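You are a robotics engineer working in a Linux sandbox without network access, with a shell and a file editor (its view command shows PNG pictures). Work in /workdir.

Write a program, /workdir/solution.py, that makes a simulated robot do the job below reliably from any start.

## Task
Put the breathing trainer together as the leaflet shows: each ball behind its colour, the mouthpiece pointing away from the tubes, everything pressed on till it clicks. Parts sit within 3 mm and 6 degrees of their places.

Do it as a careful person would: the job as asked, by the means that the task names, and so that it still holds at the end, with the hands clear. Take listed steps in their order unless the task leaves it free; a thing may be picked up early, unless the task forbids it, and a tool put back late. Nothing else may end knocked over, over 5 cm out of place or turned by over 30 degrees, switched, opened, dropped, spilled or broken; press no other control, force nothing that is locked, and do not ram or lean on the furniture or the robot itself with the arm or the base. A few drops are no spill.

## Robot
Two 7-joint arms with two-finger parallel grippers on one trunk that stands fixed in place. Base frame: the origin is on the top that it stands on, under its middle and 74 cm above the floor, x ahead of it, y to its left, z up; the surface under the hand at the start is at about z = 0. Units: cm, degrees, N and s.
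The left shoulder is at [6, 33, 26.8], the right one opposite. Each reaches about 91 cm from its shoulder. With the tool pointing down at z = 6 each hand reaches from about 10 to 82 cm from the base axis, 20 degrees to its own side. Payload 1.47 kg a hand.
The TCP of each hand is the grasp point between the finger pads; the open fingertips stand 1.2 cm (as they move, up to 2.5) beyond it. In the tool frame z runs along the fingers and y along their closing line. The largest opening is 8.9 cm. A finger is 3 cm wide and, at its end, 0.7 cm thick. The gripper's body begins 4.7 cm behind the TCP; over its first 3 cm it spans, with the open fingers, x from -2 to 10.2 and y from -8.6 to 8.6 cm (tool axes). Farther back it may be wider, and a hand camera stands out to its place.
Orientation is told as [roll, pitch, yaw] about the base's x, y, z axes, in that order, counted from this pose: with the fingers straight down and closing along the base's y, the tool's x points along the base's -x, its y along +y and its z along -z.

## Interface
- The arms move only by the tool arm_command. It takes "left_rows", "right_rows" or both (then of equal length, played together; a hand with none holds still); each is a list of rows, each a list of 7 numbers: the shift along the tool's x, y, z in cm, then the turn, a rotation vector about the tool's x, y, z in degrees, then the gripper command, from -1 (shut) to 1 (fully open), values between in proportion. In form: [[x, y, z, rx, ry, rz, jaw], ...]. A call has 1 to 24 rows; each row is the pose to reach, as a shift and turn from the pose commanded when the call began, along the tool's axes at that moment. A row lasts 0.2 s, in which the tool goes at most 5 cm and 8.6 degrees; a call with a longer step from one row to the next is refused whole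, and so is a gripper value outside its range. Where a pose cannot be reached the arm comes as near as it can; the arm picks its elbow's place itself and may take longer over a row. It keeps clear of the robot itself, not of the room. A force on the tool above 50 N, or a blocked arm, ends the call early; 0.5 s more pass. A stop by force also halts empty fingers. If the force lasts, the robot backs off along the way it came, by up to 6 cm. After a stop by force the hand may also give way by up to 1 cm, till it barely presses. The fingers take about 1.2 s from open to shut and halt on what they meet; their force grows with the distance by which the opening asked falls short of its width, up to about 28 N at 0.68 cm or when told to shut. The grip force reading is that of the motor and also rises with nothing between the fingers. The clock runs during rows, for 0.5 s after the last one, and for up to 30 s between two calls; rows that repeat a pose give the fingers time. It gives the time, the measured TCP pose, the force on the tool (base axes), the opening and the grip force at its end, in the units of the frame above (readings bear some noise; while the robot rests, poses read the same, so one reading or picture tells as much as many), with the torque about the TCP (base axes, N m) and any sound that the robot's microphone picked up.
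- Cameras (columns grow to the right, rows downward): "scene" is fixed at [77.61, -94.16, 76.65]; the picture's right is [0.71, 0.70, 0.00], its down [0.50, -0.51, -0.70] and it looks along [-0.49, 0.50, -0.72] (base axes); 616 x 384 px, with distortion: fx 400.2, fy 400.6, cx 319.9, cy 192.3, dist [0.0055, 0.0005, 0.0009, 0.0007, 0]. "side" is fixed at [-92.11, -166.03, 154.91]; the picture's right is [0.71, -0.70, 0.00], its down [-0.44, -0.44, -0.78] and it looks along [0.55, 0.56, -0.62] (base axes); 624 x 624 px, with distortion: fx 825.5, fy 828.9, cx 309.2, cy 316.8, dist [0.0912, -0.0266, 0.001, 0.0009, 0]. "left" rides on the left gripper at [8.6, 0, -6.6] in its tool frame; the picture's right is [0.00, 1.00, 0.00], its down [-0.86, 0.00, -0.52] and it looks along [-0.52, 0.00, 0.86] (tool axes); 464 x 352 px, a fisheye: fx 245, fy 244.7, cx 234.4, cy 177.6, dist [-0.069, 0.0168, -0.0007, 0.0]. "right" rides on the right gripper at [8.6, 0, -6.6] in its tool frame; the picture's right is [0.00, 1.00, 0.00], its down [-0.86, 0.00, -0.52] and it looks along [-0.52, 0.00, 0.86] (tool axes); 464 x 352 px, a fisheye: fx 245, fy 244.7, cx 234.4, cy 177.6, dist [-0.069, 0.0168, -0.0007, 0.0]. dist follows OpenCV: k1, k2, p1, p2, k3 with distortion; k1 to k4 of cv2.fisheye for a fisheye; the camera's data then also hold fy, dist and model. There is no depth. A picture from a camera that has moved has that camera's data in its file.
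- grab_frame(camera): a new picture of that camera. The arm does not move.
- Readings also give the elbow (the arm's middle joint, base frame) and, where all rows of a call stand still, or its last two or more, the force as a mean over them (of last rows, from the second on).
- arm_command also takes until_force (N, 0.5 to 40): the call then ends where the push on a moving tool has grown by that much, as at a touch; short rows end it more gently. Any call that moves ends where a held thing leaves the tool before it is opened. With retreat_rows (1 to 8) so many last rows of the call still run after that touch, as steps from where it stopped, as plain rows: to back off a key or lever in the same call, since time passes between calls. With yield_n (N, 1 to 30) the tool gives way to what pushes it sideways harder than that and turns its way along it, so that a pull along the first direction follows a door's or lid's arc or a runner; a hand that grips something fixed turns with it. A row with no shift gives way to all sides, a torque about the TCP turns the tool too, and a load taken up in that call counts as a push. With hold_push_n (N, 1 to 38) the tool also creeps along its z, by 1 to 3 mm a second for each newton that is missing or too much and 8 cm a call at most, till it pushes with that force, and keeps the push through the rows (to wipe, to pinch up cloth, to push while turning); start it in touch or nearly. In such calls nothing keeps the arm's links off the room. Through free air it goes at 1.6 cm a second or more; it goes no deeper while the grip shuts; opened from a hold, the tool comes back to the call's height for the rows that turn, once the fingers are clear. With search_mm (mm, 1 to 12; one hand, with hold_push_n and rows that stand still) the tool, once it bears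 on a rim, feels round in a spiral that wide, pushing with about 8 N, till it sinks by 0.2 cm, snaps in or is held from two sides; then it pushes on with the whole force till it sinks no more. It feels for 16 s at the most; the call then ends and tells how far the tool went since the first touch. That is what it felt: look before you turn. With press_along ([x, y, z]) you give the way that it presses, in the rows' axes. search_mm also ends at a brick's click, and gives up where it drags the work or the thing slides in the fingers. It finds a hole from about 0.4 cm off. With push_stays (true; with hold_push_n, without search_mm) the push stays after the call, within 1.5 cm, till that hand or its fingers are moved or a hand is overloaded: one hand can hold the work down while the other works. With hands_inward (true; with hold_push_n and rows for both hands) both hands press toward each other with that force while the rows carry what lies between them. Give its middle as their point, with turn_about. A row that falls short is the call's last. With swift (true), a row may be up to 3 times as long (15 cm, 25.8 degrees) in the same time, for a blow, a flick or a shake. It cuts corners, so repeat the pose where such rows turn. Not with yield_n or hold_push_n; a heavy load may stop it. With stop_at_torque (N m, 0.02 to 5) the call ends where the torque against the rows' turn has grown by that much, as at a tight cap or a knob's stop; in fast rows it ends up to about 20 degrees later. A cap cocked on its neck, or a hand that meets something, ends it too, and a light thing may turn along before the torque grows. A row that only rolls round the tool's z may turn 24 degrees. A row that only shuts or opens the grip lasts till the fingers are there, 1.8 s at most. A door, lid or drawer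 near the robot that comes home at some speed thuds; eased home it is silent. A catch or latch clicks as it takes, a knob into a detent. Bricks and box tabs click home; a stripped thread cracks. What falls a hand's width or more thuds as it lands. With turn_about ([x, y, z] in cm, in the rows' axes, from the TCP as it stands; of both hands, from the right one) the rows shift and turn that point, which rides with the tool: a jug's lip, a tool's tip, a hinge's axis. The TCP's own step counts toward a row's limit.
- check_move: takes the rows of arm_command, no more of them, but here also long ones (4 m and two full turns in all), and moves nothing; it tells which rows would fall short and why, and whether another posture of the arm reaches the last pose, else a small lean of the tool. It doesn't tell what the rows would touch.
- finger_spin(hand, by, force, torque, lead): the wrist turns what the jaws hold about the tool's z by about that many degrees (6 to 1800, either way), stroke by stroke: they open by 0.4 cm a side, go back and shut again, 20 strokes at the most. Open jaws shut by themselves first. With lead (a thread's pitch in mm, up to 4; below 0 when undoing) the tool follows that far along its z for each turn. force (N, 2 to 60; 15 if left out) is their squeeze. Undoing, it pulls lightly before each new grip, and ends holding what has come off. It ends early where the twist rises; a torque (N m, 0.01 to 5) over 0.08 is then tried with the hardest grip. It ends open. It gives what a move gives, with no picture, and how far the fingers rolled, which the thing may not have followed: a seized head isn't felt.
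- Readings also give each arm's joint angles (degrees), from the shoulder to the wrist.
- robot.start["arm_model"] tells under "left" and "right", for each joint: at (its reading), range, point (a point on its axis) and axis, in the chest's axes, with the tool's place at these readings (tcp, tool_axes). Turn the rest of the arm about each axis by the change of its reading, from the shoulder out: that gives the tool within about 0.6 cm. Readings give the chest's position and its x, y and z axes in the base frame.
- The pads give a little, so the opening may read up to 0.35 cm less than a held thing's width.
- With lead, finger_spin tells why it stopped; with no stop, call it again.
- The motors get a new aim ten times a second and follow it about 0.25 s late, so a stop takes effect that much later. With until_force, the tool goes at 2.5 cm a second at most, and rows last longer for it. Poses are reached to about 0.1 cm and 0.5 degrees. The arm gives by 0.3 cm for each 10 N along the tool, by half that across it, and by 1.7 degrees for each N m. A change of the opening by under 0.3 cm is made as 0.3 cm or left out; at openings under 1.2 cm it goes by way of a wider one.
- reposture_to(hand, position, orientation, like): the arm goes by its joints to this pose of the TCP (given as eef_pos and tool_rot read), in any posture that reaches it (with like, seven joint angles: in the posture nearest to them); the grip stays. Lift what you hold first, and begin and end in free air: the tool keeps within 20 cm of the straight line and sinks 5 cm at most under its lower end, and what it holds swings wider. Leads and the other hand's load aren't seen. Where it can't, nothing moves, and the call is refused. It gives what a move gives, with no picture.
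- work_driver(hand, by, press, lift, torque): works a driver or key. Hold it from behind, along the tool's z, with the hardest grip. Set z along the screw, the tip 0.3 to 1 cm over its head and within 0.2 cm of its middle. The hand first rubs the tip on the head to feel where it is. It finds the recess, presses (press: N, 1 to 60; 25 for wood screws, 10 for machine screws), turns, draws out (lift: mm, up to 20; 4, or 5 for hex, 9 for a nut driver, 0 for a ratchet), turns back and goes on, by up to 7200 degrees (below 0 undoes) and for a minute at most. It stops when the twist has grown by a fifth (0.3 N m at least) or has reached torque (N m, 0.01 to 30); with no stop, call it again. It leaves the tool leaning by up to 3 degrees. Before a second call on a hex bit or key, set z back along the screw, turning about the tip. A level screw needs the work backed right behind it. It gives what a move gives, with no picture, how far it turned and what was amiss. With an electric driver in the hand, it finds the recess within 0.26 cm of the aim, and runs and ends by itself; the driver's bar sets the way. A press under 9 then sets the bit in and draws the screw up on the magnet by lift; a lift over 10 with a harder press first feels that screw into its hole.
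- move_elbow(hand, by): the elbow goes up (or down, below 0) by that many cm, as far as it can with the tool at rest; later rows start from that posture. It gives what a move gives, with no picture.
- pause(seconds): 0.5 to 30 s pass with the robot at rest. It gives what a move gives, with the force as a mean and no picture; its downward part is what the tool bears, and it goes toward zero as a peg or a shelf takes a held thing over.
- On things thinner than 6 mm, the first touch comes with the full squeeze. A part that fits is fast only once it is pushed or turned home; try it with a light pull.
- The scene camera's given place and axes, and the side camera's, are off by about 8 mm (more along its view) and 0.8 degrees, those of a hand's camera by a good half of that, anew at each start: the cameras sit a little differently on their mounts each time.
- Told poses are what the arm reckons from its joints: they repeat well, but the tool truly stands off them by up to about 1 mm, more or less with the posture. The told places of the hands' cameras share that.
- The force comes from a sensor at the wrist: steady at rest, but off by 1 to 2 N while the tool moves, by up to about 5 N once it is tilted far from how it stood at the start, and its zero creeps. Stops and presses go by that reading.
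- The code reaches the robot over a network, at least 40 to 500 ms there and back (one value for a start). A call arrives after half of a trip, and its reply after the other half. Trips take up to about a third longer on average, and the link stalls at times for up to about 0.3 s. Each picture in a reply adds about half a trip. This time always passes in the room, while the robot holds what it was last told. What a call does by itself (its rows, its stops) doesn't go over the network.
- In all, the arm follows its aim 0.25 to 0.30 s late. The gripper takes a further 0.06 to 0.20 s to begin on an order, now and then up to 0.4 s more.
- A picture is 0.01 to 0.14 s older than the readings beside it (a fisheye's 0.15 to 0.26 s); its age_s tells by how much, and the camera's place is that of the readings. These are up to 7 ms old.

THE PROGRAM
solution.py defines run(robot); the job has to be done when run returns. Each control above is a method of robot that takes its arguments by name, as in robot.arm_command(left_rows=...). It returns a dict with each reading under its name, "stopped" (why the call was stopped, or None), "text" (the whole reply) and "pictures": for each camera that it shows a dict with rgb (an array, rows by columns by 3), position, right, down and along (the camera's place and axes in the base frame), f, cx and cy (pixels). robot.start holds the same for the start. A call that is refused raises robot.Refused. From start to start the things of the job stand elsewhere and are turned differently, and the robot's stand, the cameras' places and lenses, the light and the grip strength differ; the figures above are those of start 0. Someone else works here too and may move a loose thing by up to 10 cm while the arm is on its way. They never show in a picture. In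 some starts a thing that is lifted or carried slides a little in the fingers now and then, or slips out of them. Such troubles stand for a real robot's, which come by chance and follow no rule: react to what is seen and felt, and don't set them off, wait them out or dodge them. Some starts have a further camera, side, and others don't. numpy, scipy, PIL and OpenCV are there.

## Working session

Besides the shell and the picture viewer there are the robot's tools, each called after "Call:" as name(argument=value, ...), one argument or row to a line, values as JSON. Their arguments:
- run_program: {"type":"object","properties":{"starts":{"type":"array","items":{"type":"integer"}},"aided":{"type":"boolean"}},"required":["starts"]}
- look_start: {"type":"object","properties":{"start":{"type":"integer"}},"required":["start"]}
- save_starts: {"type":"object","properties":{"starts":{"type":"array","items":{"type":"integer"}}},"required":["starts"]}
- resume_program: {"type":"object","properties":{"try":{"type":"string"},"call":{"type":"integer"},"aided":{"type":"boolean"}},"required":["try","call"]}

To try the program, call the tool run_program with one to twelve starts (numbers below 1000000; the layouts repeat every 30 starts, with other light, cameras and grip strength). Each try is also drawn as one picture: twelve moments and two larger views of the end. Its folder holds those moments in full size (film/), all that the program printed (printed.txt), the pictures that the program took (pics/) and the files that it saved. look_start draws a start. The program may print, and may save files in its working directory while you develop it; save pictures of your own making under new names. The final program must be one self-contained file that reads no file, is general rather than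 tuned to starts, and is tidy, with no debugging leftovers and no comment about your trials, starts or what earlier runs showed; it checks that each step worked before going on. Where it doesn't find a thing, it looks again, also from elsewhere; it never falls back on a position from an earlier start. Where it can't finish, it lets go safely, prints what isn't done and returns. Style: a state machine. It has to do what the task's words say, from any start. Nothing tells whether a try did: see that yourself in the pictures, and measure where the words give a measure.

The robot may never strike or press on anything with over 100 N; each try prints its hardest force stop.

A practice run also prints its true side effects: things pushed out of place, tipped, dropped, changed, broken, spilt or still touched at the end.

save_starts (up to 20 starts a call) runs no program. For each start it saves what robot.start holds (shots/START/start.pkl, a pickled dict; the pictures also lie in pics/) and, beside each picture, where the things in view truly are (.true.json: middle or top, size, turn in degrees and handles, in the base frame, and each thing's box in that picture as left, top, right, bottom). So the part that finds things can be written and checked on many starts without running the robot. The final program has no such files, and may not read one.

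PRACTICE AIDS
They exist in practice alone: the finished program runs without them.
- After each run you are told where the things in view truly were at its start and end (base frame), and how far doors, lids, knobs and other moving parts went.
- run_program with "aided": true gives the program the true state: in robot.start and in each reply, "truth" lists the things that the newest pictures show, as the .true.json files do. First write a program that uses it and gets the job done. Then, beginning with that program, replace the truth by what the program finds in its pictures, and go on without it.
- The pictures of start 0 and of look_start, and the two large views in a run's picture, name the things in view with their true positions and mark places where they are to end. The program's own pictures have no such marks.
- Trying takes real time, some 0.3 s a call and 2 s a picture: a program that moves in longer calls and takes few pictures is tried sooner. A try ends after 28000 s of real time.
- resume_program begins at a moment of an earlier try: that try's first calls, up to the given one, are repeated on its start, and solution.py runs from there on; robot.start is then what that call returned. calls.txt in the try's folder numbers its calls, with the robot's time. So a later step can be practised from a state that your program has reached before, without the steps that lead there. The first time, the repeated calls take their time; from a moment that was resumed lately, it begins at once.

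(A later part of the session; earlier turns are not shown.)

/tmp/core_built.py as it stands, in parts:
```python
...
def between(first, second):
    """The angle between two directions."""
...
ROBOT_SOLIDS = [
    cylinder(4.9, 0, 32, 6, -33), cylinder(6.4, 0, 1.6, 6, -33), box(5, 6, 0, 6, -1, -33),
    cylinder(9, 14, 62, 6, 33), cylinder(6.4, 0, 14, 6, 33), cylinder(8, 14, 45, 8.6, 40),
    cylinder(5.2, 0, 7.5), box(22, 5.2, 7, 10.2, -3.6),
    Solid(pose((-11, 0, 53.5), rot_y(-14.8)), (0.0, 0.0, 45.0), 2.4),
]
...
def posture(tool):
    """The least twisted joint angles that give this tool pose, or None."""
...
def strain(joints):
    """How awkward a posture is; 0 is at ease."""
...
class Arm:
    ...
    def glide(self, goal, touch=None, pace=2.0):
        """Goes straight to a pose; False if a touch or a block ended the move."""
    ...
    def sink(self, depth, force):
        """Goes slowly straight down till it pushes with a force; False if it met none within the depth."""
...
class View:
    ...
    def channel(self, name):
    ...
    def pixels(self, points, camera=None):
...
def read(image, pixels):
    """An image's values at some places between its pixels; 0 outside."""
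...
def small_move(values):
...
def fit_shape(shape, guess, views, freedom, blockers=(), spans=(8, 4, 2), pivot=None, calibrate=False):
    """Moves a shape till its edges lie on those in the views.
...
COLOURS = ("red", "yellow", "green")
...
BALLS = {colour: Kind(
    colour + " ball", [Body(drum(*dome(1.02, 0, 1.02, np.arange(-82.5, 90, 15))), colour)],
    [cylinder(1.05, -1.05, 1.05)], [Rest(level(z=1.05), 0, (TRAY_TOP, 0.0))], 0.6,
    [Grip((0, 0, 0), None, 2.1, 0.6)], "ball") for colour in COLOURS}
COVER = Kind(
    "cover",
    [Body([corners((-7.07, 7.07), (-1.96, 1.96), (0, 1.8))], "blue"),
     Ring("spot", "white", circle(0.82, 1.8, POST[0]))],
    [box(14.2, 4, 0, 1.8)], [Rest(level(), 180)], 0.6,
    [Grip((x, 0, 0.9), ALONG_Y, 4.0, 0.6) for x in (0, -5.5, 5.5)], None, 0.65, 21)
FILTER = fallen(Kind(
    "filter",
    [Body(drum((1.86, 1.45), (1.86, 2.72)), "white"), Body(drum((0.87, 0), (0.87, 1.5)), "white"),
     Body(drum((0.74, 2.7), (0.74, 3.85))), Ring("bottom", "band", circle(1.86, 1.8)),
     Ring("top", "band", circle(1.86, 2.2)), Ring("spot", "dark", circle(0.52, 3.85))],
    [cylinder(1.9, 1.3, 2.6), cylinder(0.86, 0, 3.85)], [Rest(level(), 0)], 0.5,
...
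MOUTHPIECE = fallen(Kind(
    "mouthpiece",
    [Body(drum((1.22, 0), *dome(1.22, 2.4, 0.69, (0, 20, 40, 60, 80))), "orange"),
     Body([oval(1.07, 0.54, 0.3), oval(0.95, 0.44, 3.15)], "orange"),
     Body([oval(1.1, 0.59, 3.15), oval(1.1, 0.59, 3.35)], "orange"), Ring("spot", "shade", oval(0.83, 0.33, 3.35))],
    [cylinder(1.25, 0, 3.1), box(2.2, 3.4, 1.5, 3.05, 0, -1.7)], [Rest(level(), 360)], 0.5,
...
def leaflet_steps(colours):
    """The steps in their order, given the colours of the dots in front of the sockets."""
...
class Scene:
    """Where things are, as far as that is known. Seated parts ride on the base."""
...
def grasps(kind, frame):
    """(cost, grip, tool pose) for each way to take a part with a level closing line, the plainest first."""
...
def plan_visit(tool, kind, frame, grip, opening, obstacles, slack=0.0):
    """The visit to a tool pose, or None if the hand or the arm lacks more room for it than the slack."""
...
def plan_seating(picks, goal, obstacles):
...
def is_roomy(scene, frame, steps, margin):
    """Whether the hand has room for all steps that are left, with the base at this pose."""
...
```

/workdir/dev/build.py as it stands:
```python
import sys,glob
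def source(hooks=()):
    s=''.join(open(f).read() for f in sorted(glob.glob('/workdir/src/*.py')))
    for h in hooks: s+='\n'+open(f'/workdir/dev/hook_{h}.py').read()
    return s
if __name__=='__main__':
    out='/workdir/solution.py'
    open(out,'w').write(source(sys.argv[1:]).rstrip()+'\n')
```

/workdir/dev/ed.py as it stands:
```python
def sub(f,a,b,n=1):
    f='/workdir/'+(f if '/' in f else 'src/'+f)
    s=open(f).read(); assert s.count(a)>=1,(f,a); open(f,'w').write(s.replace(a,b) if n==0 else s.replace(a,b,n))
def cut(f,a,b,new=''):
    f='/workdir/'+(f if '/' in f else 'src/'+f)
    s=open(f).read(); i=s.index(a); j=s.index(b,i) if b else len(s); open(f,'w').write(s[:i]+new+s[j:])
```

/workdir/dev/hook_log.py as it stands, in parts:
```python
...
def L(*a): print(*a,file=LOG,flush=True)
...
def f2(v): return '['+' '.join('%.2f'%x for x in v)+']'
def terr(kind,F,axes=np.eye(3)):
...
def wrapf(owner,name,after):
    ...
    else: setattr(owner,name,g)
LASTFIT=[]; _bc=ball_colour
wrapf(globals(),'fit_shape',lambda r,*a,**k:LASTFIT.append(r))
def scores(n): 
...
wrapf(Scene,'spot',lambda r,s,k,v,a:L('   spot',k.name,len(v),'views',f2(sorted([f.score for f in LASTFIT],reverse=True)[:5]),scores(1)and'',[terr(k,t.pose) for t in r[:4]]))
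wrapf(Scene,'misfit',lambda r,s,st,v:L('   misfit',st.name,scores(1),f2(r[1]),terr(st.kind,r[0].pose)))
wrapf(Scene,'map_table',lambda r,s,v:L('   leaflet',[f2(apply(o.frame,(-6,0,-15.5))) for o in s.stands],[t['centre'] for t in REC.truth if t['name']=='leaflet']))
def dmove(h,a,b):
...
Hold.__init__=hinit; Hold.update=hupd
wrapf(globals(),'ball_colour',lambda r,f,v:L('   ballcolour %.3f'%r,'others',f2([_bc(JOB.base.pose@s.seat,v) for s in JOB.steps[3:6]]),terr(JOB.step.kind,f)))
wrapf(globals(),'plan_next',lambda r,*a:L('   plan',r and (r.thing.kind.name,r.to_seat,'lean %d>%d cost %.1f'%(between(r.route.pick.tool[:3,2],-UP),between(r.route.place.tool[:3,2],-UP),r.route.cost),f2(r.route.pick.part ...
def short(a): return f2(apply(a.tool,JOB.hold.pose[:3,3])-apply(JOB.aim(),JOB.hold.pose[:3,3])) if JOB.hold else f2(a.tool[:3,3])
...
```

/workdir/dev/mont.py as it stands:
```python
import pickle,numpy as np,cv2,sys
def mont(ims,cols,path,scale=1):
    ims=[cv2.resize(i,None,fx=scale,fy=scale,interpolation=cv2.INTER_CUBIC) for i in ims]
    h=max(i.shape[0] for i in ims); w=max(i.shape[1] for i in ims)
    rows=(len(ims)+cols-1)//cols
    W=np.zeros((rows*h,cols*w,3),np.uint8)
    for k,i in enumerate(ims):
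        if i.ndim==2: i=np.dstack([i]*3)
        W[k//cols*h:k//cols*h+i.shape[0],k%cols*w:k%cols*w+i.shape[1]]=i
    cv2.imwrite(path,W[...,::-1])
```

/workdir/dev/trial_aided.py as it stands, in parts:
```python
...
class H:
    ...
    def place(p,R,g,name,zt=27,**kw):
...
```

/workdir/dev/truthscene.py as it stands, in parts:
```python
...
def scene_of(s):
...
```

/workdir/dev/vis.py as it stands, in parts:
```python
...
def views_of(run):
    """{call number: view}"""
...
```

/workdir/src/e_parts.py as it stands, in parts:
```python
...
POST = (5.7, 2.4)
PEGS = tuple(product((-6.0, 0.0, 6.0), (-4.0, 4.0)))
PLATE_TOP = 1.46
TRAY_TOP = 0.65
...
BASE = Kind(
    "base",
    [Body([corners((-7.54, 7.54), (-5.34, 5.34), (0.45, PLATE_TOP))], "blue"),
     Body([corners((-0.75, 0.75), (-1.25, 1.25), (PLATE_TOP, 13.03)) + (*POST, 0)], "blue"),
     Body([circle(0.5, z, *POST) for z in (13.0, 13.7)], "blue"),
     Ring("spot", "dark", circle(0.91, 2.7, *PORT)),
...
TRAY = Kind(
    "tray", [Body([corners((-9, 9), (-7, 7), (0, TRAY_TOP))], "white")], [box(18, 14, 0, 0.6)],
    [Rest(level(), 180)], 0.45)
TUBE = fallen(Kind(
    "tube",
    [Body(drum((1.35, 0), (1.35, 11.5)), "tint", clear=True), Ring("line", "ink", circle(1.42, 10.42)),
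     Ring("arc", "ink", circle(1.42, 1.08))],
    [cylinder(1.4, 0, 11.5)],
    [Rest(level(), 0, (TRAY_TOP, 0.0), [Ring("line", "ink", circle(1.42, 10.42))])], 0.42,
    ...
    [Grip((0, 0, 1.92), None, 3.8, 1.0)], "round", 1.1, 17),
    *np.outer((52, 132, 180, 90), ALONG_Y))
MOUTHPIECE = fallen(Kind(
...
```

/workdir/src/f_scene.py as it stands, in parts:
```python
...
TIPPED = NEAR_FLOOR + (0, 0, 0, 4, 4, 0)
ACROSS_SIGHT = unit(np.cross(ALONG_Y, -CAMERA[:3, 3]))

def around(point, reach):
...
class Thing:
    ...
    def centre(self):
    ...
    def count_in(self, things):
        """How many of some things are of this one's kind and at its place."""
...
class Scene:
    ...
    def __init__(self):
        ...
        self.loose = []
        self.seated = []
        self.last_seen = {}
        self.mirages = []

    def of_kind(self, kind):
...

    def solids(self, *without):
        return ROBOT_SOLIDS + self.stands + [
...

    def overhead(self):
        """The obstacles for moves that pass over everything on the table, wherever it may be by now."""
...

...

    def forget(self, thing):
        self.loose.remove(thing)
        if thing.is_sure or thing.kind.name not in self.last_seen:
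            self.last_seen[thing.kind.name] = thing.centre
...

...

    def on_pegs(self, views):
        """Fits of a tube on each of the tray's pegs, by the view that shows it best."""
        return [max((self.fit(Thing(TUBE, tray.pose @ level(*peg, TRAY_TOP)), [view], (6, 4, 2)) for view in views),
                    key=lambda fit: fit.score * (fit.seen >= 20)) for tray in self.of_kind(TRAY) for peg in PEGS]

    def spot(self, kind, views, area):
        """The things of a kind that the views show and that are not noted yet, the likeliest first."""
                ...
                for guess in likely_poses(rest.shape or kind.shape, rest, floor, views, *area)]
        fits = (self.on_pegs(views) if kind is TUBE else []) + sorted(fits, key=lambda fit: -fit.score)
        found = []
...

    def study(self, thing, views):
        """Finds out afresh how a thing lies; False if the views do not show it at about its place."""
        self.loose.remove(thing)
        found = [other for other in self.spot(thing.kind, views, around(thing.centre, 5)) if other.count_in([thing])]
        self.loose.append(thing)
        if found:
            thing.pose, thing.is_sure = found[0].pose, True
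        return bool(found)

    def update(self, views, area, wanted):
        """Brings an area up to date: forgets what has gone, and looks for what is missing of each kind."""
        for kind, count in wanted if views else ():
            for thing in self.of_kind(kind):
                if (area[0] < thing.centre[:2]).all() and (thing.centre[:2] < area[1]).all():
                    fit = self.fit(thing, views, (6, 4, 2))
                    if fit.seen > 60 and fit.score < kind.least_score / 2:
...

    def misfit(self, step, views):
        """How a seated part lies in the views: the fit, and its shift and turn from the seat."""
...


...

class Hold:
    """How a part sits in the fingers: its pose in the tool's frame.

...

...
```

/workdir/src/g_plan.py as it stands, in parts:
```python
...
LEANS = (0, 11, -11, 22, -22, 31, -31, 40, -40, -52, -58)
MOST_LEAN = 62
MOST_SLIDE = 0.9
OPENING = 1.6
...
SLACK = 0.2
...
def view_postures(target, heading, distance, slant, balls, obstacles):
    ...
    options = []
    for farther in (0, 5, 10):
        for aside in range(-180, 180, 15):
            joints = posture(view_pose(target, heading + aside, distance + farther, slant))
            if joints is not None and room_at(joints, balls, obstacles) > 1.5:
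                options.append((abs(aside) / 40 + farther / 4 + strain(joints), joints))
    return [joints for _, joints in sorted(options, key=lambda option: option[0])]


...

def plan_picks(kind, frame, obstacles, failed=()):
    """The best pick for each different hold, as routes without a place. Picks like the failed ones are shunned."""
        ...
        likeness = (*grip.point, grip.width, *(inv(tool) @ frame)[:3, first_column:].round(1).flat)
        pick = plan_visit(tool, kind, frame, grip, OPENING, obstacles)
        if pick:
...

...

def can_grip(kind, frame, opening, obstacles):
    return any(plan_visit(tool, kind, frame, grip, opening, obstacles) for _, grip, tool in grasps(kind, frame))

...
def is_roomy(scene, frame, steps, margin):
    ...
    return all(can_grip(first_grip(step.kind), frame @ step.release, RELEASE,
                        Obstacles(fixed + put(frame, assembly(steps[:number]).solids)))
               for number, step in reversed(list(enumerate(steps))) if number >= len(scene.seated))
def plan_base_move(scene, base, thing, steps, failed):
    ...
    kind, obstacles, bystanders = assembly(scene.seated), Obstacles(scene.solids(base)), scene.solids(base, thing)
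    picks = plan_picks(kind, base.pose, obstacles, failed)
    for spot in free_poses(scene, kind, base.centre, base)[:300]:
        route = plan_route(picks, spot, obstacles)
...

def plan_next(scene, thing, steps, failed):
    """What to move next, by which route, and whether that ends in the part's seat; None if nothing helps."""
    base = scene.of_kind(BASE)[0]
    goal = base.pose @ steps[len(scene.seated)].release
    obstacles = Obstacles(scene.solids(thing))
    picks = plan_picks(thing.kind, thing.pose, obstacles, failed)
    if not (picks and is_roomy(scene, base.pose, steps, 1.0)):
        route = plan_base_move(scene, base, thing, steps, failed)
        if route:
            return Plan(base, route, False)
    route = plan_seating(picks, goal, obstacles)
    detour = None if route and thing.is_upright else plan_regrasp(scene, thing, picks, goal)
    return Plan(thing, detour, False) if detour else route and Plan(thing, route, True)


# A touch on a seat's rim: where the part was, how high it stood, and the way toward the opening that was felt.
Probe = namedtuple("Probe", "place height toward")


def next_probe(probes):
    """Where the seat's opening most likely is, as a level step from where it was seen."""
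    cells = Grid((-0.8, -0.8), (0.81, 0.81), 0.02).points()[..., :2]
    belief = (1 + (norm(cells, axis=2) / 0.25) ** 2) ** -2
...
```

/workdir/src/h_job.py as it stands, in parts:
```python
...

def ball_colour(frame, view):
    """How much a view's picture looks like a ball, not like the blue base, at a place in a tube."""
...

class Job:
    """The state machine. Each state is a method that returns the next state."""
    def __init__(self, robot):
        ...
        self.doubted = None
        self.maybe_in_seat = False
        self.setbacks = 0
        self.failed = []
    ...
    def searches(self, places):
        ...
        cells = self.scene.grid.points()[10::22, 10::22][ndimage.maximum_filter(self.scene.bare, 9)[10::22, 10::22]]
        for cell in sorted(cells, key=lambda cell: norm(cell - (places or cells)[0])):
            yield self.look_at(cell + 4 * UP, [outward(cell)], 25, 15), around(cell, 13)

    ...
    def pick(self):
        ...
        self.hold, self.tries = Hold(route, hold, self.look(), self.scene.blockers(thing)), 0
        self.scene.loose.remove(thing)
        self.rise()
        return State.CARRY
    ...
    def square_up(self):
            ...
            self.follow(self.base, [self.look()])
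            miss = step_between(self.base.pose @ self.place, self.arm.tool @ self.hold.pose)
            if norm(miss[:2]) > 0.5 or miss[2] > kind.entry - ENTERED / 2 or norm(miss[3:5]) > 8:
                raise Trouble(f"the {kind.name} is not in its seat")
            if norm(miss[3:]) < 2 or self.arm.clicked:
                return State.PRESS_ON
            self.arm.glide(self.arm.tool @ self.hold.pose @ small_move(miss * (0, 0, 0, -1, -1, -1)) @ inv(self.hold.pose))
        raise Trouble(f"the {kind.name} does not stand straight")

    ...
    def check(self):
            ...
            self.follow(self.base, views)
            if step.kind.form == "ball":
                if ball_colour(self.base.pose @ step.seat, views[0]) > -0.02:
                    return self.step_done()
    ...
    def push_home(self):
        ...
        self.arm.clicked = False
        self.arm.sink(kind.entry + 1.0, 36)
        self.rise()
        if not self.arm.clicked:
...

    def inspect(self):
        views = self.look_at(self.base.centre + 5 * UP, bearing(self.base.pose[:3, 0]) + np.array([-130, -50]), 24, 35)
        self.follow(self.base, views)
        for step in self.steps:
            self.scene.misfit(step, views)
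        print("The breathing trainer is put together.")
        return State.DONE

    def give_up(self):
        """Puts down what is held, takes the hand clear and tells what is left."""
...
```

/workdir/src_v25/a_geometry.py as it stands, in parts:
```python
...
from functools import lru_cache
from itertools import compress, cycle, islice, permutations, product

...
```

```bash
cd /workdir/dev && cat > /tmp/e.py <<'E'
import sys; sys.path.insert(0,'/workdir/dev')
from ed import *
# pegs
sub('e_parts.py','PEGS = tuple(product((-6.0, 0.0, 6.0), (-4.0, 4.0)))','TRAY_PLACES = tuple(product((-6.0, 0.0, 6.0), (-4.0, 4.0)))')
cut('f_scene.py','    def solids(self, *without):','    def overhead(self):','''    def pegs(self, tray):
        """The pegs that may stand on a tray: one on each of its places where nothing lies."""
        return [cylinder(1.2, 0, 2.0, x, y) for x, y, _ in apply(tray.pose, [(*place, 0) for place in TRAY_PLACES])
                if all(norm(thing.centre[:2] - (x, y)) > 1.8 for thing in self.loose)]

    def solids(self, *without):
        things = self.things(*without)
        return [*ROBOT_SOLIDS, *self.stands,
                *(solid for thing in things for solid in put(thing.pose, thing.kind.solids)),
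                *(peg for thing in things if thing.kind is TRAY for peg in self.pegs(thing))]

''')
cut('f_scene.py','    def on_pegs(self, views):','    def spot(self','''    def on_pegs(self, views):
        """Fits of a tube on each of the tray's places, by the view that shows it best."""
        guesses = [tray.pose @ level(*place, TRAY_TOP) for tray in self.of_kind(TRAY) for place in TRAY_PLACES]
        return [max((self.fit(Thing(TUBE, guess), [view], (6, 4, 2)) for view in views), key=merit) for guess in guesses]

''')
sub('f_scene.py','sorted(fits, key=lambda fit: -fit.score)','sorted(fits, key=merit, reverse=True)')
cut('f_scene.py','    def study(self','    def update(self, views, area','''    def study(self, thing, views):
        """Finds out afresh how a thing lies; False if the views do not show it at about its place."""
        kind = thing.kind
        self.loose.remove(thing)
        guesses = [level(*thing.centre[:2], floor, yaw) @ rest.pose
                   for rest in kind.rests for floor in rest.floors for yaw in range(0, rest.period or 1, 30)]
        guesses += [thing.pose, *(other.pose for other in self.spot(kind, views, around(thing.centre, 5)))]
        fits = [self.fit(Thing(kind, guess), views, (12, 8, 4, 2)) for guess in guesses]
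        fits = [fit for fit in fits if believable(kind, fit) and thing.count_in([Thing(kind, fit.pose)])]
        self.loose.append(thing)
        if fits:
            thing.pose, thing.is_sure = max(fits, key=merit).pose, True
        return bool(fits)

''')
cut('f_scene.py','    def misfit(self','class Hold:','''    def shows_in_seat(self, step, views):
        """Whether the views show a step's part in its seat, straight and the right way round."""
        kind, seat = step.kind, self.of_kind(BASE)[0].pose @ step.seat
        if kind.form == "ball":
            points = apply(seat, np.vstack([circle(0.3, 0.3), circle(0.6, 0.3)]))
            return any(np.median(read(view.channel("paint"), view.pixels(points))) > BALL_PAINT for view in views)
        blockers = [pair for pair in self.blockers() if not np.allclose(pair[0], seat)]
        fit = fit_shape(kind.shape, seat, views, (0.2, 0.2, 0.3, 2, 2, 0 if kind.form else 4), blockers, (5, 3, 2))
        miss = step_between(seat, fit.pose)
        return believable(kind, fit, 0.75) and norm(miss[:2]) < 0.5 and norm(miss[3:]) < 6


def merit(fit):
    return fit.score if fit.seen >= 20 else 0.0


def believable(kind, fit, strictness=1.0):
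    return merit(fit) > kind.least_score * strictness


''')
sub('f_scene.py','ACROSS_SIGHT =','BALL_PAINT = -0.02\nACROSS_SIGHT =')
sub('e_parts.py','(52, 132, 180, 90)','(55, 126, 180, 90)')
cut('h_job.py','def ball_colour(','class Job:')
cut('h_job.py','''            if step.kind.form == "ball":
                if ball_colour''','        self.maybe_in_seat = False\n        self.scene.last_seen.setdefault','''            if self.scene.shows_in_seat(step, views):
                return State.PUSH_HOME if step.kind.force else self.step_done()
''')
sub('h_job.py','''        self.arm.sink(kind.entry + 1.0, 36)
''','''        self.maybe_in_seat = self.arm.sink(kind.entry + 1.0, 36)
''')
cut('h_job.py','    def inspect(self):','    def give_up','''    def inspect(self):
        """Looks the whole trainer over."""
        views = self.look_at(self.base.centre + 5 * UP, bearing(self.base.pose[:3, 0]) + np.array([-130, -50]), 24, 35)
        self.follow(self.base, views)
        doubtful = ", ".join(step.name for step in self.steps if not self.scene.shows_in_seat(step, views))
        print(f"All steps are made, but these do not look right: {doubtful}" if doubtful else "The trainer is together.")
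        return State.DONE

''')
sub('h_job.py','''            miss = step_between(self.base.pose @ self.place, self.arm.tool @ self.hold.pose)
            if norm(miss[:2]) > 0.5 or miss[2] > kind.entry - ENTERED / 2 or norm(miss[3:5]) > 8:
                raise Trouble(f"the {kind.name} is not in its seat")
            if norm(miss[3:]) < 2 or self.arm.clicked:
                return State.PRESS_ON
            self.arm.glide(self.arm.tool @ self.hold.pose @ small_move(miss * (0, 0, 0, -1, -1, -1)) @ inv(self.hold.pose))
''','''            part = self.arm.tool @ self.hold.pose
            miss = step_between(self.base.pose @ self.place, part)
            entered = norm(miss[:2]) < 0.5 and miss[2] < kind.entry - ENTERED / 2 and norm(miss[3:5]) < 8
            if self.arm.clicked or entered and norm(miss[3:]) < 2:
                return State.PRESS_ON
            if not entered:
                raise Trouble(f"the {kind.name} is not in its seat")
            self.arm.glide(part @ pose(turn=rot_vector(-miss[3:])) @ inv(self.hold.pose))
''')
# searches
sub('h_job.py','''        for cell in sorted(cells, key=lambda cell: norm(cell - (places or cells)[0])):
            yield self.look_at(cell + 4 * UP, [outward(cell)], 25, 15), around(cell, 13)''','''        for cell in sorted(cells[cells[:, 0] < 50], key=lambda cell: norm(cell - (places or cells)[0])):
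            yield self.look_at(cell + 4 * UP, [outward(cell)], 28, 15), around(cell, 13)''')
sub('g_plan.py','''    for farther in (0, 5, 10):
        for aside in range(-180, 180, 15):
            joints = posture(view_pose(target, heading + aside, distance + farther, slant))
            if joints is not None and room_at(joints, balls, obstacles) > 1.5:
                options.append((abs(aside) / 40 + farther / 4 + strain(joints), joints))
''','''    for (farther, flatter), aside in product(((0, 0), (5, 0), (10, 0), (8, 22)), range(-180, 180, 15)):
        joints = posture(view_pose(target, heading + aside, distance + farther, slant + flatter))
        if joints is not None and room_at(joints, balls, obstacles) > 1.5:
            options.append((abs(aside) / 40 + farther / 4 + flatter / 5 + strain(joints), joints))
''')
sub('g_plan.py','''    picks = plan_picks(kind, base.pose, obstacles, failed)
    for spot in free_poses(scene, kind, base.centre, base)[:300]:''','''    if not can_grip(thing.kind, thing.pose, OPENING, Obstacles(bystanders)):
        return None
    picks = plan_picks(kind, base.pose, obstacles, failed)
    for spot in free_poses(scene, kind, base.centre, base)[:300]:''')
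sub('a_geometry.py','compress, cycle, islice','compress, islice')
# hooks
sub('dev/hook_log.py',"LASTFIT=[]; _bc=ball_colour","LASTFIT=[]")
cut('dev/hook_log.py',"wrapf(Scene,'misfit'","wrapf(Scene,'map_table'","""def seatlog(r,s,st,v):
    seat=s.of_kind(BASE)[0].pose@st.seat
    if st.kind.form=='ball':
        P=apply(seat,np.vstack([circle(0.3,0.3),circle(0.6,0.3)]))
        return L('   inseat',st.name,r,f2([np.median(read(w.channel('paint'),w.pixels(P))) for w in v]),terr(st.kind,seat))
    F=LASTFIT[-1].pose; L('   inseat',st.name,r,scores(1),f2(step_between(seat,F)),terr(st.kind,F))
wrapf(Scene,'shows_in_seat',seatlog)
wrapf(Scene,'study',lambda r,s,t,v:L('   study',t.kind.name,r,len(v),'views',f2(sorted([f.score for f in LASTFIT],reverse=True)[:5]),scores(1)and'',terr(t.kind,t.pose)))
""")
cut('dev/hook_log.py',"wrapf(globals(),'ball_colour'","wrapf(globals(),'plan_next'")
E
python3 /tmp/e.py && python3 build.py log drop && cat core.py && grep -n "VERIFY\|spot filter\|DROP\|LOST" /workdir/runs/026_start11[1-4]/log.txt | grep -A1 VERIFY | cut -c1-200 | head -40
```

```text
import sys; sys.path.insert(0,'/workdir/dev')
import build
open('/tmp/core_built.py','w').write(build.source())
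exec(compile(build.source(),'/tmp/core_built.py','exec'))
np.set_printoptions(precision=2,suppress=True,linewidth=160)
/workdir/runs/026_start111/log.txt:346:VERIFY call 597 t 878.2 cpu 87
/workdir/runs/026_start111/log.txt:355:   DROP mouthpiece 10 [20.63 -62.17 1.22]
/workdir/runs/026_start111/log.txt:362:VERIFY call 628 t None cpu 92
/workdir/runs/026_start112/log.txt:9:   spot filter 6 views [0.38 0.34 0.31 0.30 0.28]  []
--
/workdir/runs/026_start112/log.txt:176:VERIFY call 340 t 561.2 cpu 65
/workdir/runs/026_start112/log.txt:197:   DROP yellow ball 9 [8.36 3.52 1.70]
/workdir/runs/026_start112/log.txt:213:VERIFY call 417 t None cpu 87
/workdir/runs/026_start112/log.txt:226:VERIFY call 449 t None cpu 127
/workdir/runs/026_start112/log.txt:237:VERIFY call 481 t None cpu 149
/workdir/runs/026_start112/log.txt:250:VERIFY call 513 t None cpu 190
/workdir/runs/026_start112/log.txt:263:VERIFY call 545 t None cpu 231
/workdir/runs/026_start112/log.txt:296:   LOST yellow ball
--
/workdir/runs/026_start112/log.txt:418:VERIFY call 871 t None cpu 260
/workdir/runs/026_start112/log.txt:419:   spot filter 3 views [0.82 0.77 0.28 0.25 0.21]  ['err [-0.24 0.01 0.08] tilt 55.2/55']
/workdir/runs/026_start112/log.txt:463:VERIFY call 965 t 1715.5 cpu 274
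/workdir/runs/026_start112/log.txt:472:   DROP mouthpiece 8 [18.10 -48.76 1.22]
/workdir/runs/026_start112/log.txt:479:VERIFY call 996 t None cpu 278
/workdir/runs/026_start113/log.txt:9:   spot filter 6 views [0.43 0.41 0.40 0.40 0.29]  []
--
/workdir/runs/026_start113/log.txt:282:VERIFY call 436 t None cpu 87
/workdir/runs/026_start113/log.txt:291:VERIFY call 444 t None cpu 118
/workdir/runs/026_start113/log.txt:328:   LOST green ball
--
/workdir/runs/026_start113/log.txt:390:VERIFY call 692 t None cpu 138
/workdir/runs/026_start113/log.txt:391:   spot filter 3 views [0.30 0.29 0.26 0.19 0.19]  []
--
/workdir/runs/026_start113/log.txt:398:VERIFY call 707 t None cpu 141
/workdir/runs/026_start113/log.txt:399:   spot filter 3 views [0.28 0.28 0.26 0.20 0.19]  []
--
/workdir/runs/026_start114/log.txt:311:VERIFY call 469 t None cpu 57
/workdir/runs/026_start114/log.txt:312:   spot filter 3 views [0.90 0.89 0.26 0.22 0.21]  ['err [0.02 0.13 0.07] tilt 54.5/55']
/workdir/runs/026_start114/log.txt:344:VERIFY call 534 t 829.1 cpu 70
/workdir/runs/026_start114/log.txt:353:   DROP mouthpiece 16 [19.08 -53.19 1.22]
/workdir/runs/026_start114/log.txt:360:VERIFY call 566 t None cpu 74
```

```bash
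cd /workdir/dev && cat > t_study.py <<'E'
from vis import *
import time,sys
KN={'tube':'clear tube','cover':'trainer cover','filter':'air filter'}
KINDS={k.name:k for k in [TUBE,COVER,FILTER,MOUTHPIECE,*BALLS.values()]}
rng=np.random.default_rng(0)
for d in sorted(glob.glob(f'/workdir/runs/{sys.argv[1]}*')):
    run=d.split('/')[-1]; L=open(d+'/log.txt').read().split('\n'); V=None
    for i,l in enumerate(L):
        m=re.match(r'VERIFY call (\d+)',l)
        if not m: continue
        k=re.match(r'   spot ([a-z ]+) (\d) views',L[i+1])
        if not k or 'ball' in k[1]: continue
        V=V or views_of(run); vs=[V[n] for n in sorted(V) if n>int(m[1])][:int(k[2])]; kind=KINDS[k[1]]
        T=[t for v in vs for t in v.truth if t['name']==KN.get(k[1],k[1])]
        if not T: continue
        t=min(T,key=lambda t:norm(vs[0].pixels(np.array(t['centre']))-(232,130)))
        sc=Scene(); th=Thing(kind,level(*(t['centre'][:2]+rng.normal(0,.4,2)),0,rng.uniform(0,360))@kind.rests[rng.integers(len(kind.rests))].pose); sc.loose.append(th)
        t0=time.time(); r=sc.study(th,vs)
        print(run,m[1],k[1],r,'tilt %.0f/%d'%(between(th.pose[:3,2],UP),t['tilt']),th.centre-t['centre'],'%.1fs'%(time.time()-t0))
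E
python3 t_study.py 026; python3 t_plan.py 2>&1 | tail -32
```

```text
026_start111 597 mouthpiece True tilt 99/94 [-0.52  1.2   0.02] 5.2s
026_start111 628 mouthpiece True tilt 90/94 [ 1.19 -0.29  0.02] 5.5s
026_start112 871 filter True tilt 55/55 [-0.12  0.07  0.11] 4.2s
026_start112 965 mouthpiece True tilt 95/94 [-0.79  0.96  0.02] 5.0s
026_start112 996 mouthpiece True tilt 42/41 [ 0.15 -0.21  1.26] 5.4s
026_start113 692 filter True tilt 55/55 [-0.09  0.06  0.11] 4.2s
026_start113 707 filter True tilt 55/55 [-0.09  0.05  0.11] 4.2s
026_start114 469 filter True tilt 55/55 [0.12 0.23 0.11] 4.2s
026_start114 534 mouthpiece True tilt 95/94 [-1.07  0.61  0.02] 5.1s
026_start114 566 mouthpiece True tilt 93/94 [0.99 1.02 0.02] 5.3s
0 16s move mou (23,-76,-251)>(18,-60,0) 40/0.4>1/0.4
1 16s 
2 15s move mou (16,-22,-181)>(30,-18,0) 31/2.9>10/0.4
3 14s 
4 12s 
5 16s move mou (13,-41,-77)>(36,-34,0) 40/0.7>40/2.2 | move mou (36,-34,0)>(36,-36,-150) 40/0.5>1/0.2
6 12s 
7 17s move mou (23,-16,-88)>(33,-21,-150) 0/1.9>41/2.3
8 17s move mou (23,-70,54)>(18,-60,-30) 40/0.1>1/0.3
9 14s red 22/2.0>11/1.8
10 12s 
11 12s move mou (27,-74,-153)>(21,-60,150) 0/0.1>41/2.3
12 12s 
13 14s move mou (23,-74,-259)>(21,-60,60) 40/0.3>1/0.4
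14 14s move mou (18,-73,-218)>(18,-63,-120) 31/0.8>10/0.3
15 15s move mou (15,-40,-39)>(36,-36,-30) 31/0.3>31/1.5
16 13s move cov (46,-69,-188)>(24,-63,0) 0/0.1>0/0.1
17 12s 
18 13s 
19 17s move bas (24,-40,-149)>(24,-39,90) 31/0.2>31/1.9 | tub 31/0.1>31/4.4 | move mou (20,-56,-133)>(24,-54,120) 0/0.5>41/2.3
20 13s 
21 12s move mou (21,-62,-15)>(21,-60,120) 40/0.4>1/0.3
22 26s yel NONE | fil NONE | move mou (19,-48,15)>(30,-48,150) 31/0.4>10/0.4
23 11s fil 40/1.8>40/4.9 | move mou (35,-57,-178)>(27,-54,150) 0/1.9>41/3.1
24 13s move mou (19,-52,28)>(24,-54,90) 40/0.4>1/0.4
25 14s move bas (26,-48,-150)>(30,-51,90) 0/0.0>0/0.1
26 16s move bas (22,-52,-163)>(24,-54,0) 0/0.0>0/0.0 | move mou (16,-69,-181)>(18,-66,90) 0/0.2>41/2.5
27 12s 
28 13s 
29 15s move mou (35,-68,-6)>(18,-60,60) 40/0.2>1/0.8
```

```bash
cd /workdir/dev && cat t_plan.py; python3 - <<'E'
from truthscene import *
sc=scene_of(22)
for t in sc.loose: print(t.kind.name,t.centre,round(bearing(t.pose[:3,0])))
E
grep "plan" ../runs/026_start112/log.txt | cut -c1-120
```

```text
from truthscene import *
import time,sys
from multiprocessing import Pool
def desc(v): 
    z=v.tool[:3,2]; return '%d/%.1f'%(between(z,-UP),v.cost)
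def one(s):
    sc=scene_of(s)
    if sc.stands is None:
        sheet=level(47,-45,0,0)@pose(turn=rot_y(LEAFLET_TILT)); sc.stands=put(sheet,[box(12,LEAFLET_WIDTH+2,0,LEAFLET_LENGTH,6)])
    ys=[t.pose[1,3] for t in sc.loose]; g=sc.grid; sc.bare=(g.y>min(ys)-6)&(g.y<max(ys)+8)&(g.x<46)
    base=sc.of_kind(BASE)[0]; out=[]; t0=time.time(); steps=leaflet_steps(COLOURS)
    for st in steps:
        th=sc.of_kind(st.kind)[0]
        for k in range(4):
            P=plan_next(sc,th,steps,())
            if not P: out.append(st.kind.name[:3]+' NONE'); break
            t,r=P.thing,P.route
            if P.to_seat:
                if r.cost>5: out.append(st.kind.name[:3]+' '+desc(r.pick)+'>'+desc(r.place))
                break
            out.append('move %s (%.0f,%.0f,%.0f)>(%.0f,%.0f,%.0f) '%(r.kind.name[:3],*t.pose[:2,3],bearing(t.pose[:3,1])-90,*r.place.part[:2,3],bearing(r.place.part[:3,0]))+desc(r.pick)+'>'+desc(r.place)); t.pose=r.place.part
        sc.loose.remove(th); sc.seated.append(st)
    return '%d %.0fs '%(s,time.time()-t0)+' | '.join(out)
if __name__=='__main__':
    for l in Pool(2).imap(one,[int(a) for a in sys.argv[1:]] or range(30)): print(l,flush=True)
base [ 31.6  -23.4    1.01] -99
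red ball [10.2 -8.6  1.7] 0
yellow ball [8.3 3.9 1.7] 0
green ball [10.9 -1.2  1.7] 0
tube [18.2  5.6  6.4] 0
tube [18.8 -0.3  6.4] 0
tube [19.5 -6.3  6.4] 0
cover [ 35.1 -43.    0.9] 102
filter [ 18.5  -15.5    2.06] 0
mouthpiece [ 19.   -49.6    2.56] 15
tray [14.9  -0.7   0.33] -84
   plan ('tube', True, 'lean 0>0 cost 0.1', '[19.25 -6.53 0.65]', '[34.74 -18.91 1.65]')
   plan ('tube', True, 'lean 0>0 cost 0.1', '[18.70 -0.59 0.65]', '[34.67 -18.95 1.65]')
   plan ('tube', True, 'lean 0>0 cost 0.4', '[18.14 5.45 0.65]', '[34.04 -22.77 1.65]')
   plan ('tube', True, 'lean 0>0 cost 0.0', '[19.03 -6.70 0.65]', '[34.15 -22.79 1.65]')
   plan ('tube', True, 'lean 0>0 cost 0.9', '[18.11 5.34 0.65]', '[33.49 -26.55 1.65]')
   plan ('tube', True, 'lean 0>0 cost 0.9', '[18.07 5.28 0.65]', '[33.45 -26.52 1.65]')
   plan ('red ball', True, 'lean 0>0 cost 2.2', '[9.75 -8.45 1.70]', '[34.91 -19.07 14.20]')
   plan None
   plan ('base', False, 'lean 0>0 cost 0.0', '[31.43 -23.64 0.00]', '[27.00 -24.00 0.00]')
   plan ('yellow ball', True, 'lean 11>0 cost 3.3', '[8.19 3.58 1.70]', '[24.37 -23.75 14.20]')
   plan None
   plan None
   plan None
   plan None
   plan None
   plan None
   plan None
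   plan None
   plan ('green ball', True, 'lean 0>0 cost 1.8', '[10.58 -1.06 1.70]', '[26.48 -20.24 14.20]')
   plan ('green ball', True, 'lean 0>0 cost 1.7', '[17.12 3.03 1.70]', '[26.39 -20.23 14.20]')
   plan ('green ball', True, 'lean 0>0 cost 1.7', '[17.17 3.16 1.70]', '[26.39 -20.23 14.20]')
   plan ('green ball', True, 'lean 0>0 cost 1.7', '[17.26 3.14 1.70]', '[26.39 -20.23 14.20]')
   plan ('green ball', True, 'lean 0>0 cost 1.7', '[17.32 3.13 1.70]', '[26.39 -20.23 14.20]')
   plan ('cover', True, 'lean 0>0 cost 1.2', '[35.47 -42.64 0.00]', '[25.08 -22.64 12.50]')
   plan ('cover', True, 'lean 0>0 cost 1.7', '[36.09 -43.16 0.00]', '[25.04 -22.59 12.50]')
   plan ('filter', True, 'lean 22>22 cost 2.9', '[18.12 -15.68 0.00]', '[32.16 -21.16 1.55]')
   plan ('base', False, 'lean 0>0 cost 0.8', '[27.23 -23.56 0.00]', '[30.00 -24.00 0.00]')
   plan ('filter', False, 'lean 31>24 cost 9.7', '[13.36 -23.77 0.78]', '[27.00 -12.00 0.00]')
   plan ('filter', True, 'lean 22>22 cost 2.4', '[27.00 -12.00 0.00]', '[25.20 -21.00 1.55]')
   plan ('mouthpiece', False, 'lean 11>11 cost 20.4', '[20.45 -48.06 1.41]', '[28.16 -51.99 1.38]')
   plan ('mouthpiece', False, 'lean 0>41 cost 9.2', '[19.43 -55.54 0.82]', '[27.00 -54.00 0.00]')
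   plan ('mouthpiece', True, 'lean 11>11 cost 2.2', '[27.00 -54.00 0.00]', '[25.24 -21.29 4.40]')
```

```bash
cd /workdir/dev && cat > /tmp/x.py <<'E'
import sys; sys.path.insert(0,'/workdir/dev')
from truthscene import *
sc=scene_of(22); steps=leaflet_steps(COLOURS)
print([np.round(s.frame[:3,3],1) for s in sc.stands])
for st in steps[:4]: sc.loose.remove(sc.of_kind(st.kind)[0]); sc.seated.append(st)
th=sc.of_kind(BALLS['yellow'])[0]; base=sc.of_kind(BASE)[0]
for name,solids in (('all',sc.solids(th)),('nobase',sc.solids(th,base)),('notray',sc.solids(th,base,*sc.of_kind(TRAY))),('robot',ROBOT_SOLIDS)):
    ob=Obstacles(solids); R=[]
    for cost,grip,tool in grasps(th.kind,th.pose):
        for slack in (0,.2,.5,1):
            v=plan_visit(tool,th.kind,th.pose,grip,OPENING,ob,slack)
            if v: R.append((slack,round(between(tool[:3,2],-UP)),round(bearing(tool[:3,0])),round(v.cost,1))); break
    print(name,sorted(R)[:12])
th=sc.of_kind(FILTER)[0]
for st in steps[4:7]: sc.loose.remove(sc.of_kind(st.kind)[0]); sc.seated.append(st)
for name,solids in (('all',sc.solids(th)),('nobase',sc.solids(th,base)),('robot',ROBOT_SOLIDS)):
    ob=Obstacles(solids); R=[]
    for cost,grip,tool in grasps(th.kind,th.pose):
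        v=plan_visit(tool,th.kind,th.pose,grip,OPENING,ob)
        if v: R.append((round(between(tool[:3,2],-UP)),round(bearing(tool[:3,0])),round(v.cost,1)))
    print(name,len(R),sorted(R)[:12])
picks=plan_picks(th.kind,th.pose,Obstacles(sc.solids(th))); print(len(picks),is_roomy(sc,base.pose,steps,1.0))
print(plan_seating(picks,base.pose@steps[7].release,Obstacles(sc.solids(th))) is not None)
E
python3 /tmp/x.py; sed -n 168,200p ../runs/026_start112/log.txt | cut -c1-150
```

```text
[array([ 54.8, -32.4,  10.4])]
all [(0.2, 11, 30, np.float64(2.6)), (0.2, 11, 45, np.float64(3.0)), (0.2, 22, -135, np.float64(4.1)), (0.2, 22, 45, np.float64(3.3)), (0.2, 31, -135, np.float64(3.8)), (0.2, 31, 45, np.float64(2.6)), (0.2, 40, 45, np.float64(2.8)), (0.5, 0, 30, np.float64(4.2)), (0.5, 11, 15, np.float64(3.8)), (0.5, 11, 30, np.float64(4.2)), (0.5, 31, -120, np.float64(5.7)), (0.5, 31, 60, np.float64(4.1))]
nobase [(0.2, 11, 30, np.float64(2.6)), (0.2, 11, 45, np.float64(3.0)), (0.2, 22, -135, np.float64(4.1)), (0.2, 22, 45, np.float64(3.3)), (0.2, 31, -135, np.float64(3.8)), (0.2, 31, 45, np.float64(2.6)), (0.2, 40, 45, np.float64(2.8)), (0.5, 0, 30, np.float64(4.2)), (0.5, 11, 15, np.float64(3.8)), (0.5, 11, 30, np.float64(4.2)), (0.5, 31, -120, np.float64(5.7)), (0.5, 31, 60, np.float64(4.1))]
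notray [(0, 11, -120, np.float64(2.7)), (0, 11, 45, np.float64(0.9)), (0, 11, 45, np.float64(1.8)), (0, 11, 60, np.float64(1.4)), (0, 52, -120, np.float64(3.6)), (0.2, 0, 60, np.float64(2.7)), (0.2, 11, -120, np.float64(3.8)), (0.2, 11, 30, np.float64(2.4)), (0.2, 11, 60, np.float64(2.5)), (0.2, 22, -135, np.float64(3.7)), (0.2, 22, 45, np.float64(3.0)), (0.2, 31, -135, np.float64(3.7))]
robot [(0, 11, -120, np.float64(2.7)), (0, 11, 45, np.float64(0.9)), (0, 11, 45, np.float64(1.8)), (0, 11, 60, np.float64(1.4)), (0, 52, -120, np.float64(3.6)), (0.2, 0, 60, np.float64(2.7)), (0.2, 11, -120, np.float64(3.8)), (0.2, 11, 30, np.float64(2.4)), (0.2, 11, 60, np.float64(2.5)), (0.2, 22, -135, np.float64(3.7)), (0.2, 22, 45, np.float64(3.0)), (0.2, 31, -135, np.float64(3.7))]
all 172 [(0, -150, np.float64(2.4)), (0, -135, np.float64(2.5)), (11, -165, np.float64(1.4)), (11, -165, np.float64(1.4)), (11, -150, np.float64(1.8)), (11, -150, np.float64(1.8)), (11, -135, np.float64(2.5)), (11, -135, np.float64(2.5)), (11, -120, np.float64(2.6)), (11, -120, np.float64(2.6)), (11, -105, np.float64(1.9)), (11, -105, np.float64(1.9))]
nobase 191 [(0, -150, np.float64(2.4)), (0, -135, np.float64(2.5)), (11, -165, np.float64(1.4)), (11, -165, np.float64(1.4)), (11, -150, np.float64(1.8)), (11, -150, np.float64(1.8)), (11, -135, np.float64(2.5)), (11, -135, np.float64(2.5)), (11, -120, np.float64(2.6)), (11, -120, np.float64(2.6)), (11, -105, np.float64(1.9)), (11, -105, np.float64(1.9))]
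robot 196 [(0, -150, np.float64(2.4)), (0, -135, np.float64(2.5)), (11, -165, np.float64(1.4)), (11, -165, np.float64(1.4)), (11, -150, np.float64(1.8)), (11, -150, np.float64(1.8)), (11, -135, np.float64(2.5)), (11, -135, np.float64(2.5)), (11, -120, np.float64(2.6)), (11, -120, np.float64(2.6)), (11, -105, np.float64(1.9)), (11, -105, np.float64(1.9))]
18 True
False
   spot red ball 1 views []  []
   spot red ball 1 views []  []
   spot red ball 1 views []  []
   !! Trouble the red ball is nowhere to be seen | call 339 tool [68.93 -56.01 30.10] gap 0.0 None None
   LOST red ball
GIVE_UP call 339 t None cpu 46
CHOOSE call 340 t 561.2 cpu 46
   plan None
VERIFY call 340 t 561.2 cpu 65
   spot yellow ball 3 views [0.97 0.97 0.97 0.95]  ['err [-0.11 -0.22 0.00]']
CHOOSE call 350 t None cpu 65
   plan ('base', False, 'lean 0>0 cost 0.0', '[31.43 -23.64 0.00]', '[27.00 -24.00 0.00]')
PICK call 350 t None cpu 66
   track base True 0.96/136 0.96/136 err [0.01 0.12 -0.05] dyaw -1.1
   track base True 0.96/137 0.96/275 0.97/275 err [0.01 0.12 -0.05] dyaw -1.1
   closed 2.6 27.6 [0.1, -0.5, 0.1]
   hold0 0.70/126 0.85 bias [-0.12 0.00 -0.04 0.10 0.69 0.05] err [-0.03 0.04 0.04] dyaw -1.1
CARRY call 363 t 613.6 cpu 67
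   hold same 0.84 err [-0.06 0.06 0.00] dyaw -1.1 n 365
SET_DOWN call 366 t 618.5 cpu 67
   hold same 0.81 err [-0.14 -0.01 0.10] dyaw -1.4 n 368
   hold same 0.81 err [-0.14 -0.00 0.05] dyaw -0.9 n 371
CHOOSE call 375 t 630.9 cpu 67
   plan ('yellow ball', True, 'lean 11>0 cost 3.3', '[8.19 3.58 1.70]', '[24.37 -23.75 14.20]')
PICK call 375 t 630.9 cpu 67
   track yellow ball True 1.00/26 err [-0.03 -0.28 0.00]
   track yellow ball True 1.00/45 0.99/70 0.94/71 err [0.06 -0.28 0.00]
   closed 2.07 27.5 [1.1, -0.2, 0.8]
   hold0 0.89/38 0.84 bias [-0.09 -0.01 0.09 0.00 0.00 0.00] err [-0.10 0.22 0.03]
   DROP yellow ball 9 [8.36 3.52 1.70]
   !! Trouble the part slipped out of the fingers | call 390 tool [8.64 3.83 12.91] gap 0.0 None [0.3, 0.2, -0.6]
RECOVER call 390 t 654.2 cpu 68
CHOOSE call 391 t 655.5 cpu 68
```

```bash
cd /workdir/dev && cat > /tmp/e.py <<'E'
import sys; sys.path.insert(0,'/workdir/dev')
from ed import *
sub('e_parts.py','TRAY_PLACES = tuple(','PEG_PLACES = tuple(')
sub('f_scene.py','TRAY_PLACES]\n        return [max','PEG_PLACES]\n        return [max')
sub('f_scene.py',"Fits of a tube on each of the tray's places,","Fits of a tube on each place where the tray may have a peg,")
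cut('f_scene.py','    def pegs(self, tray):','    def overhead(self):','''    def solids(self, *without):
        things = self.things(*without)
        pegs = self.pegs if any(thing.kind is TRAY for thing in things) else []
        return ROBOT_SOLIDS + self.stands + pegs + [
            solid for thing in things for solid in put(thing.pose, thing.kind.solids)]

''')
sub('f_scene.py','''        self.seated = []
''','''        self.seated = []
        self.pegs = []
''')
sub('f_scene.py','''    def forget(self, thing):
        self.loose.remove(thing)
''','''    def take(self, thing):
        """Notes that a thing is in the hand. A tube that stood on the tray leaves its peg bare."""
        self.loose.remove(thing)
        if thing.kind is TUBE and thing.is_upright and thing.pose[2, 3] > TRAY_TOP / 2:
            self.pegs += put(thing.pose, [cylinder(1.2, 0, 1.4)])

    def forget(self, thing):
        self.loose.remove(thing)
        if thing.kind is TRAY:
            self.pegs = []
''')
sub('h_job.py','        self.scene.loose.remove(thing)\n        self.rise()','        self.scene.take(thing)\n        self.rise()')
sub('g_plan.py','''def can_grip(kind, frame, opening, obstacles):
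    return any(plan_visit(tool, kind, frame, grip, opening, obstacles) for _, grip, tool in grasps(kind, frame))''','''def can_grip(kind, frame, opening, obstacles, most_lean=MOST_LEAN):
    return any(plan_visit(tool, kind, frame, grip, opening, obstacles) for _, grip, tool in grasps(kind, frame)
               if between(tool[:3, 2], -UP) < most_lean)''')
sub('g_plan.py','''                        Obstacles(fixed + put(frame, assembly(steps[:number]).solids)))''','''                        Obstacles(fixed + put(frame, assembly(steps[:number]).solids)), HANDY_LEAN)''')
sub('g_plan.py','MOST_LEAN = 62\n','HANDY_LEAN = 35\nMOST_LEAN = 62\n')
cut('g_plan.py','def plan_next(','# A touch on','''def plan_next(scene, thing, steps, failed):
    """What to move next, by which route, and whether that ends in the part's seat; None if nothing helps."""
    base = scene.of_kind(BASE)[0]
    goal = base.pose @ steps[len(scene.seated)].release
    obstacles = Obstacles(scene.solids(thing))
    picks = plan_picks(thing.kind, thing.pose, obstacles, failed)

    def move_base():
        route = plan_base_move(scene, base, thing, steps, failed)
        return route and Plan(base, route, False)

    def move_part():
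        route = plan_seating(picks, goal, obstacles)
        detour = None if route and thing.is_upright else plan_regrasp(scene, thing, picks, goal)
        return Plan(thing, detour, False) if detour else route and Plan(thing, route, True)

    if picks and is_roomy(scene, base.pose, steps, 1.0):
        return move_part() or move_base()
    return move_base() or move_part()


''')
sub('dev/t_plan.py',"sc.loose.remove(th); sc.seated.append(st)","sc.take(th); sc.seated.append(st)")
E
python3 /tmp/e.py && python3 t_plan.py 2>&1 | tail -32 | grep -v "s $"
```

```text
0 15s move mou (23,-76,-251)>(18,-60,0) 40/0.4>1/0.4
2 15s move mou (16,-22,-181)>(30,-18,0) 31/2.9>10/0.4
5 16s move mou (13,-41,-77)>(36,-34,0) 40/0.7>40/2.2 | move mou (36,-34,0)>(36,-36,-150) 40/0.5>1/0.2
7 14s move mou (23,-16,-88)>(33,-21,-150) 0/1.9>41/2.3
8 15s move mou (23,-70,54)>(18,-60,-30) 40/0.1>1/0.3
9 13s red 22/2.0>11/1.8
11 12s move mou (27,-74,-153)>(21,-60,150) 0/0.1>41/2.3
13 14s move mou (23,-74,-259)>(21,-60,60) 40/0.3>1/0.4
14 14s move mou (18,-73,-218)>(18,-63,-120) 31/0.8>10/0.3
15 15s move mou (15,-40,-39)>(36,-36,-30) 31/0.3>31/1.5
16 13s move cov (46,-69,-188)>(24,-63,0) 0/0.1>0/0.1
19 17s move bas (24,-40,-149)>(24,-39,90) 31/0.2>31/1.9 | tub 31/0.1>31/4.4 | move mou (20,-56,-133)>(24,-54,120) 0/0.5>41/2.3
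21 14s move mou (21,-62,-15)>(21,-60,120) 40/0.4>1/0.3
22 17s move bas (32,-23,-99)>(33,-18,-90) 0/0.0>0/0.0 | move mou (19,-48,15)>(30,-48,150) 31/0.4>10/0.4
23 14s move bas (39,-41,-260)>(36,-39,-90) 0/0.0>0/0.0 | move mou (35,-57,-178)>(27,-54,120) 0/0.1>41/2.6
24 15s move mou (19,-52,28)>(24,-54,90) 40/0.4>1/0.4
25 16s move bas (26,-48,-150)>(30,-51,90) 0/0.0>0/0.1
26 16s move bas (22,-52,-163)>(24,-54,0) 0/0.0>0/0.0 | move mou (16,-69,-181)>(18,-66,90) 0/0.2>41/2.5
29 13s move mou (35,-68,-6)>(18,-60,60) 40/0.2>1/0.8
```

```bash
cd /workdir/dev && cat > /tmp/e.py <<'E'
import sys; sys.path.insert(0,'/workdir/dev')
from ed import *
sub('g_plan.py','def plan_picks(kind, frame, obstacles, failed=()):','def plan_picks(kind, frame, obstacles, failed=(), slack=0.0):')
sub('g_plan.py','pick = plan_visit(tool, kind, frame, grip, OPENING, obstacles)','pick = plan_visit(tool, kind, frame, grip, OPENING, obstacles, slack)')
sub('g_plan.py','    def move_part():','    def move_part(picks):')
sub('g_plan.py','''    picks = plan_picks(thing.kind, thing.pose, obstacles, failed)

''','''    easy_picks = plan_picks(thing.kind, thing.pose, obstacles, failed)

''')
sub('g_plan.py','''    if picks and is_roomy(scene, base.pose, steps, 1.0):
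        return move_part() or move_base()
    return move_base() or move_part()
''','''    if easy_picks and is_roomy(scene, base.pose, steps, 1.0):
        return move_part(easy_picks) or move_base()
    return move_base() or move_part(easy_picks or plan_picks(thing.kind, thing.pose, obstacles, failed, SLACK))
''')
E
python3 /tmp/e.py && python3 build.py log && echo built
```

```text
built
```

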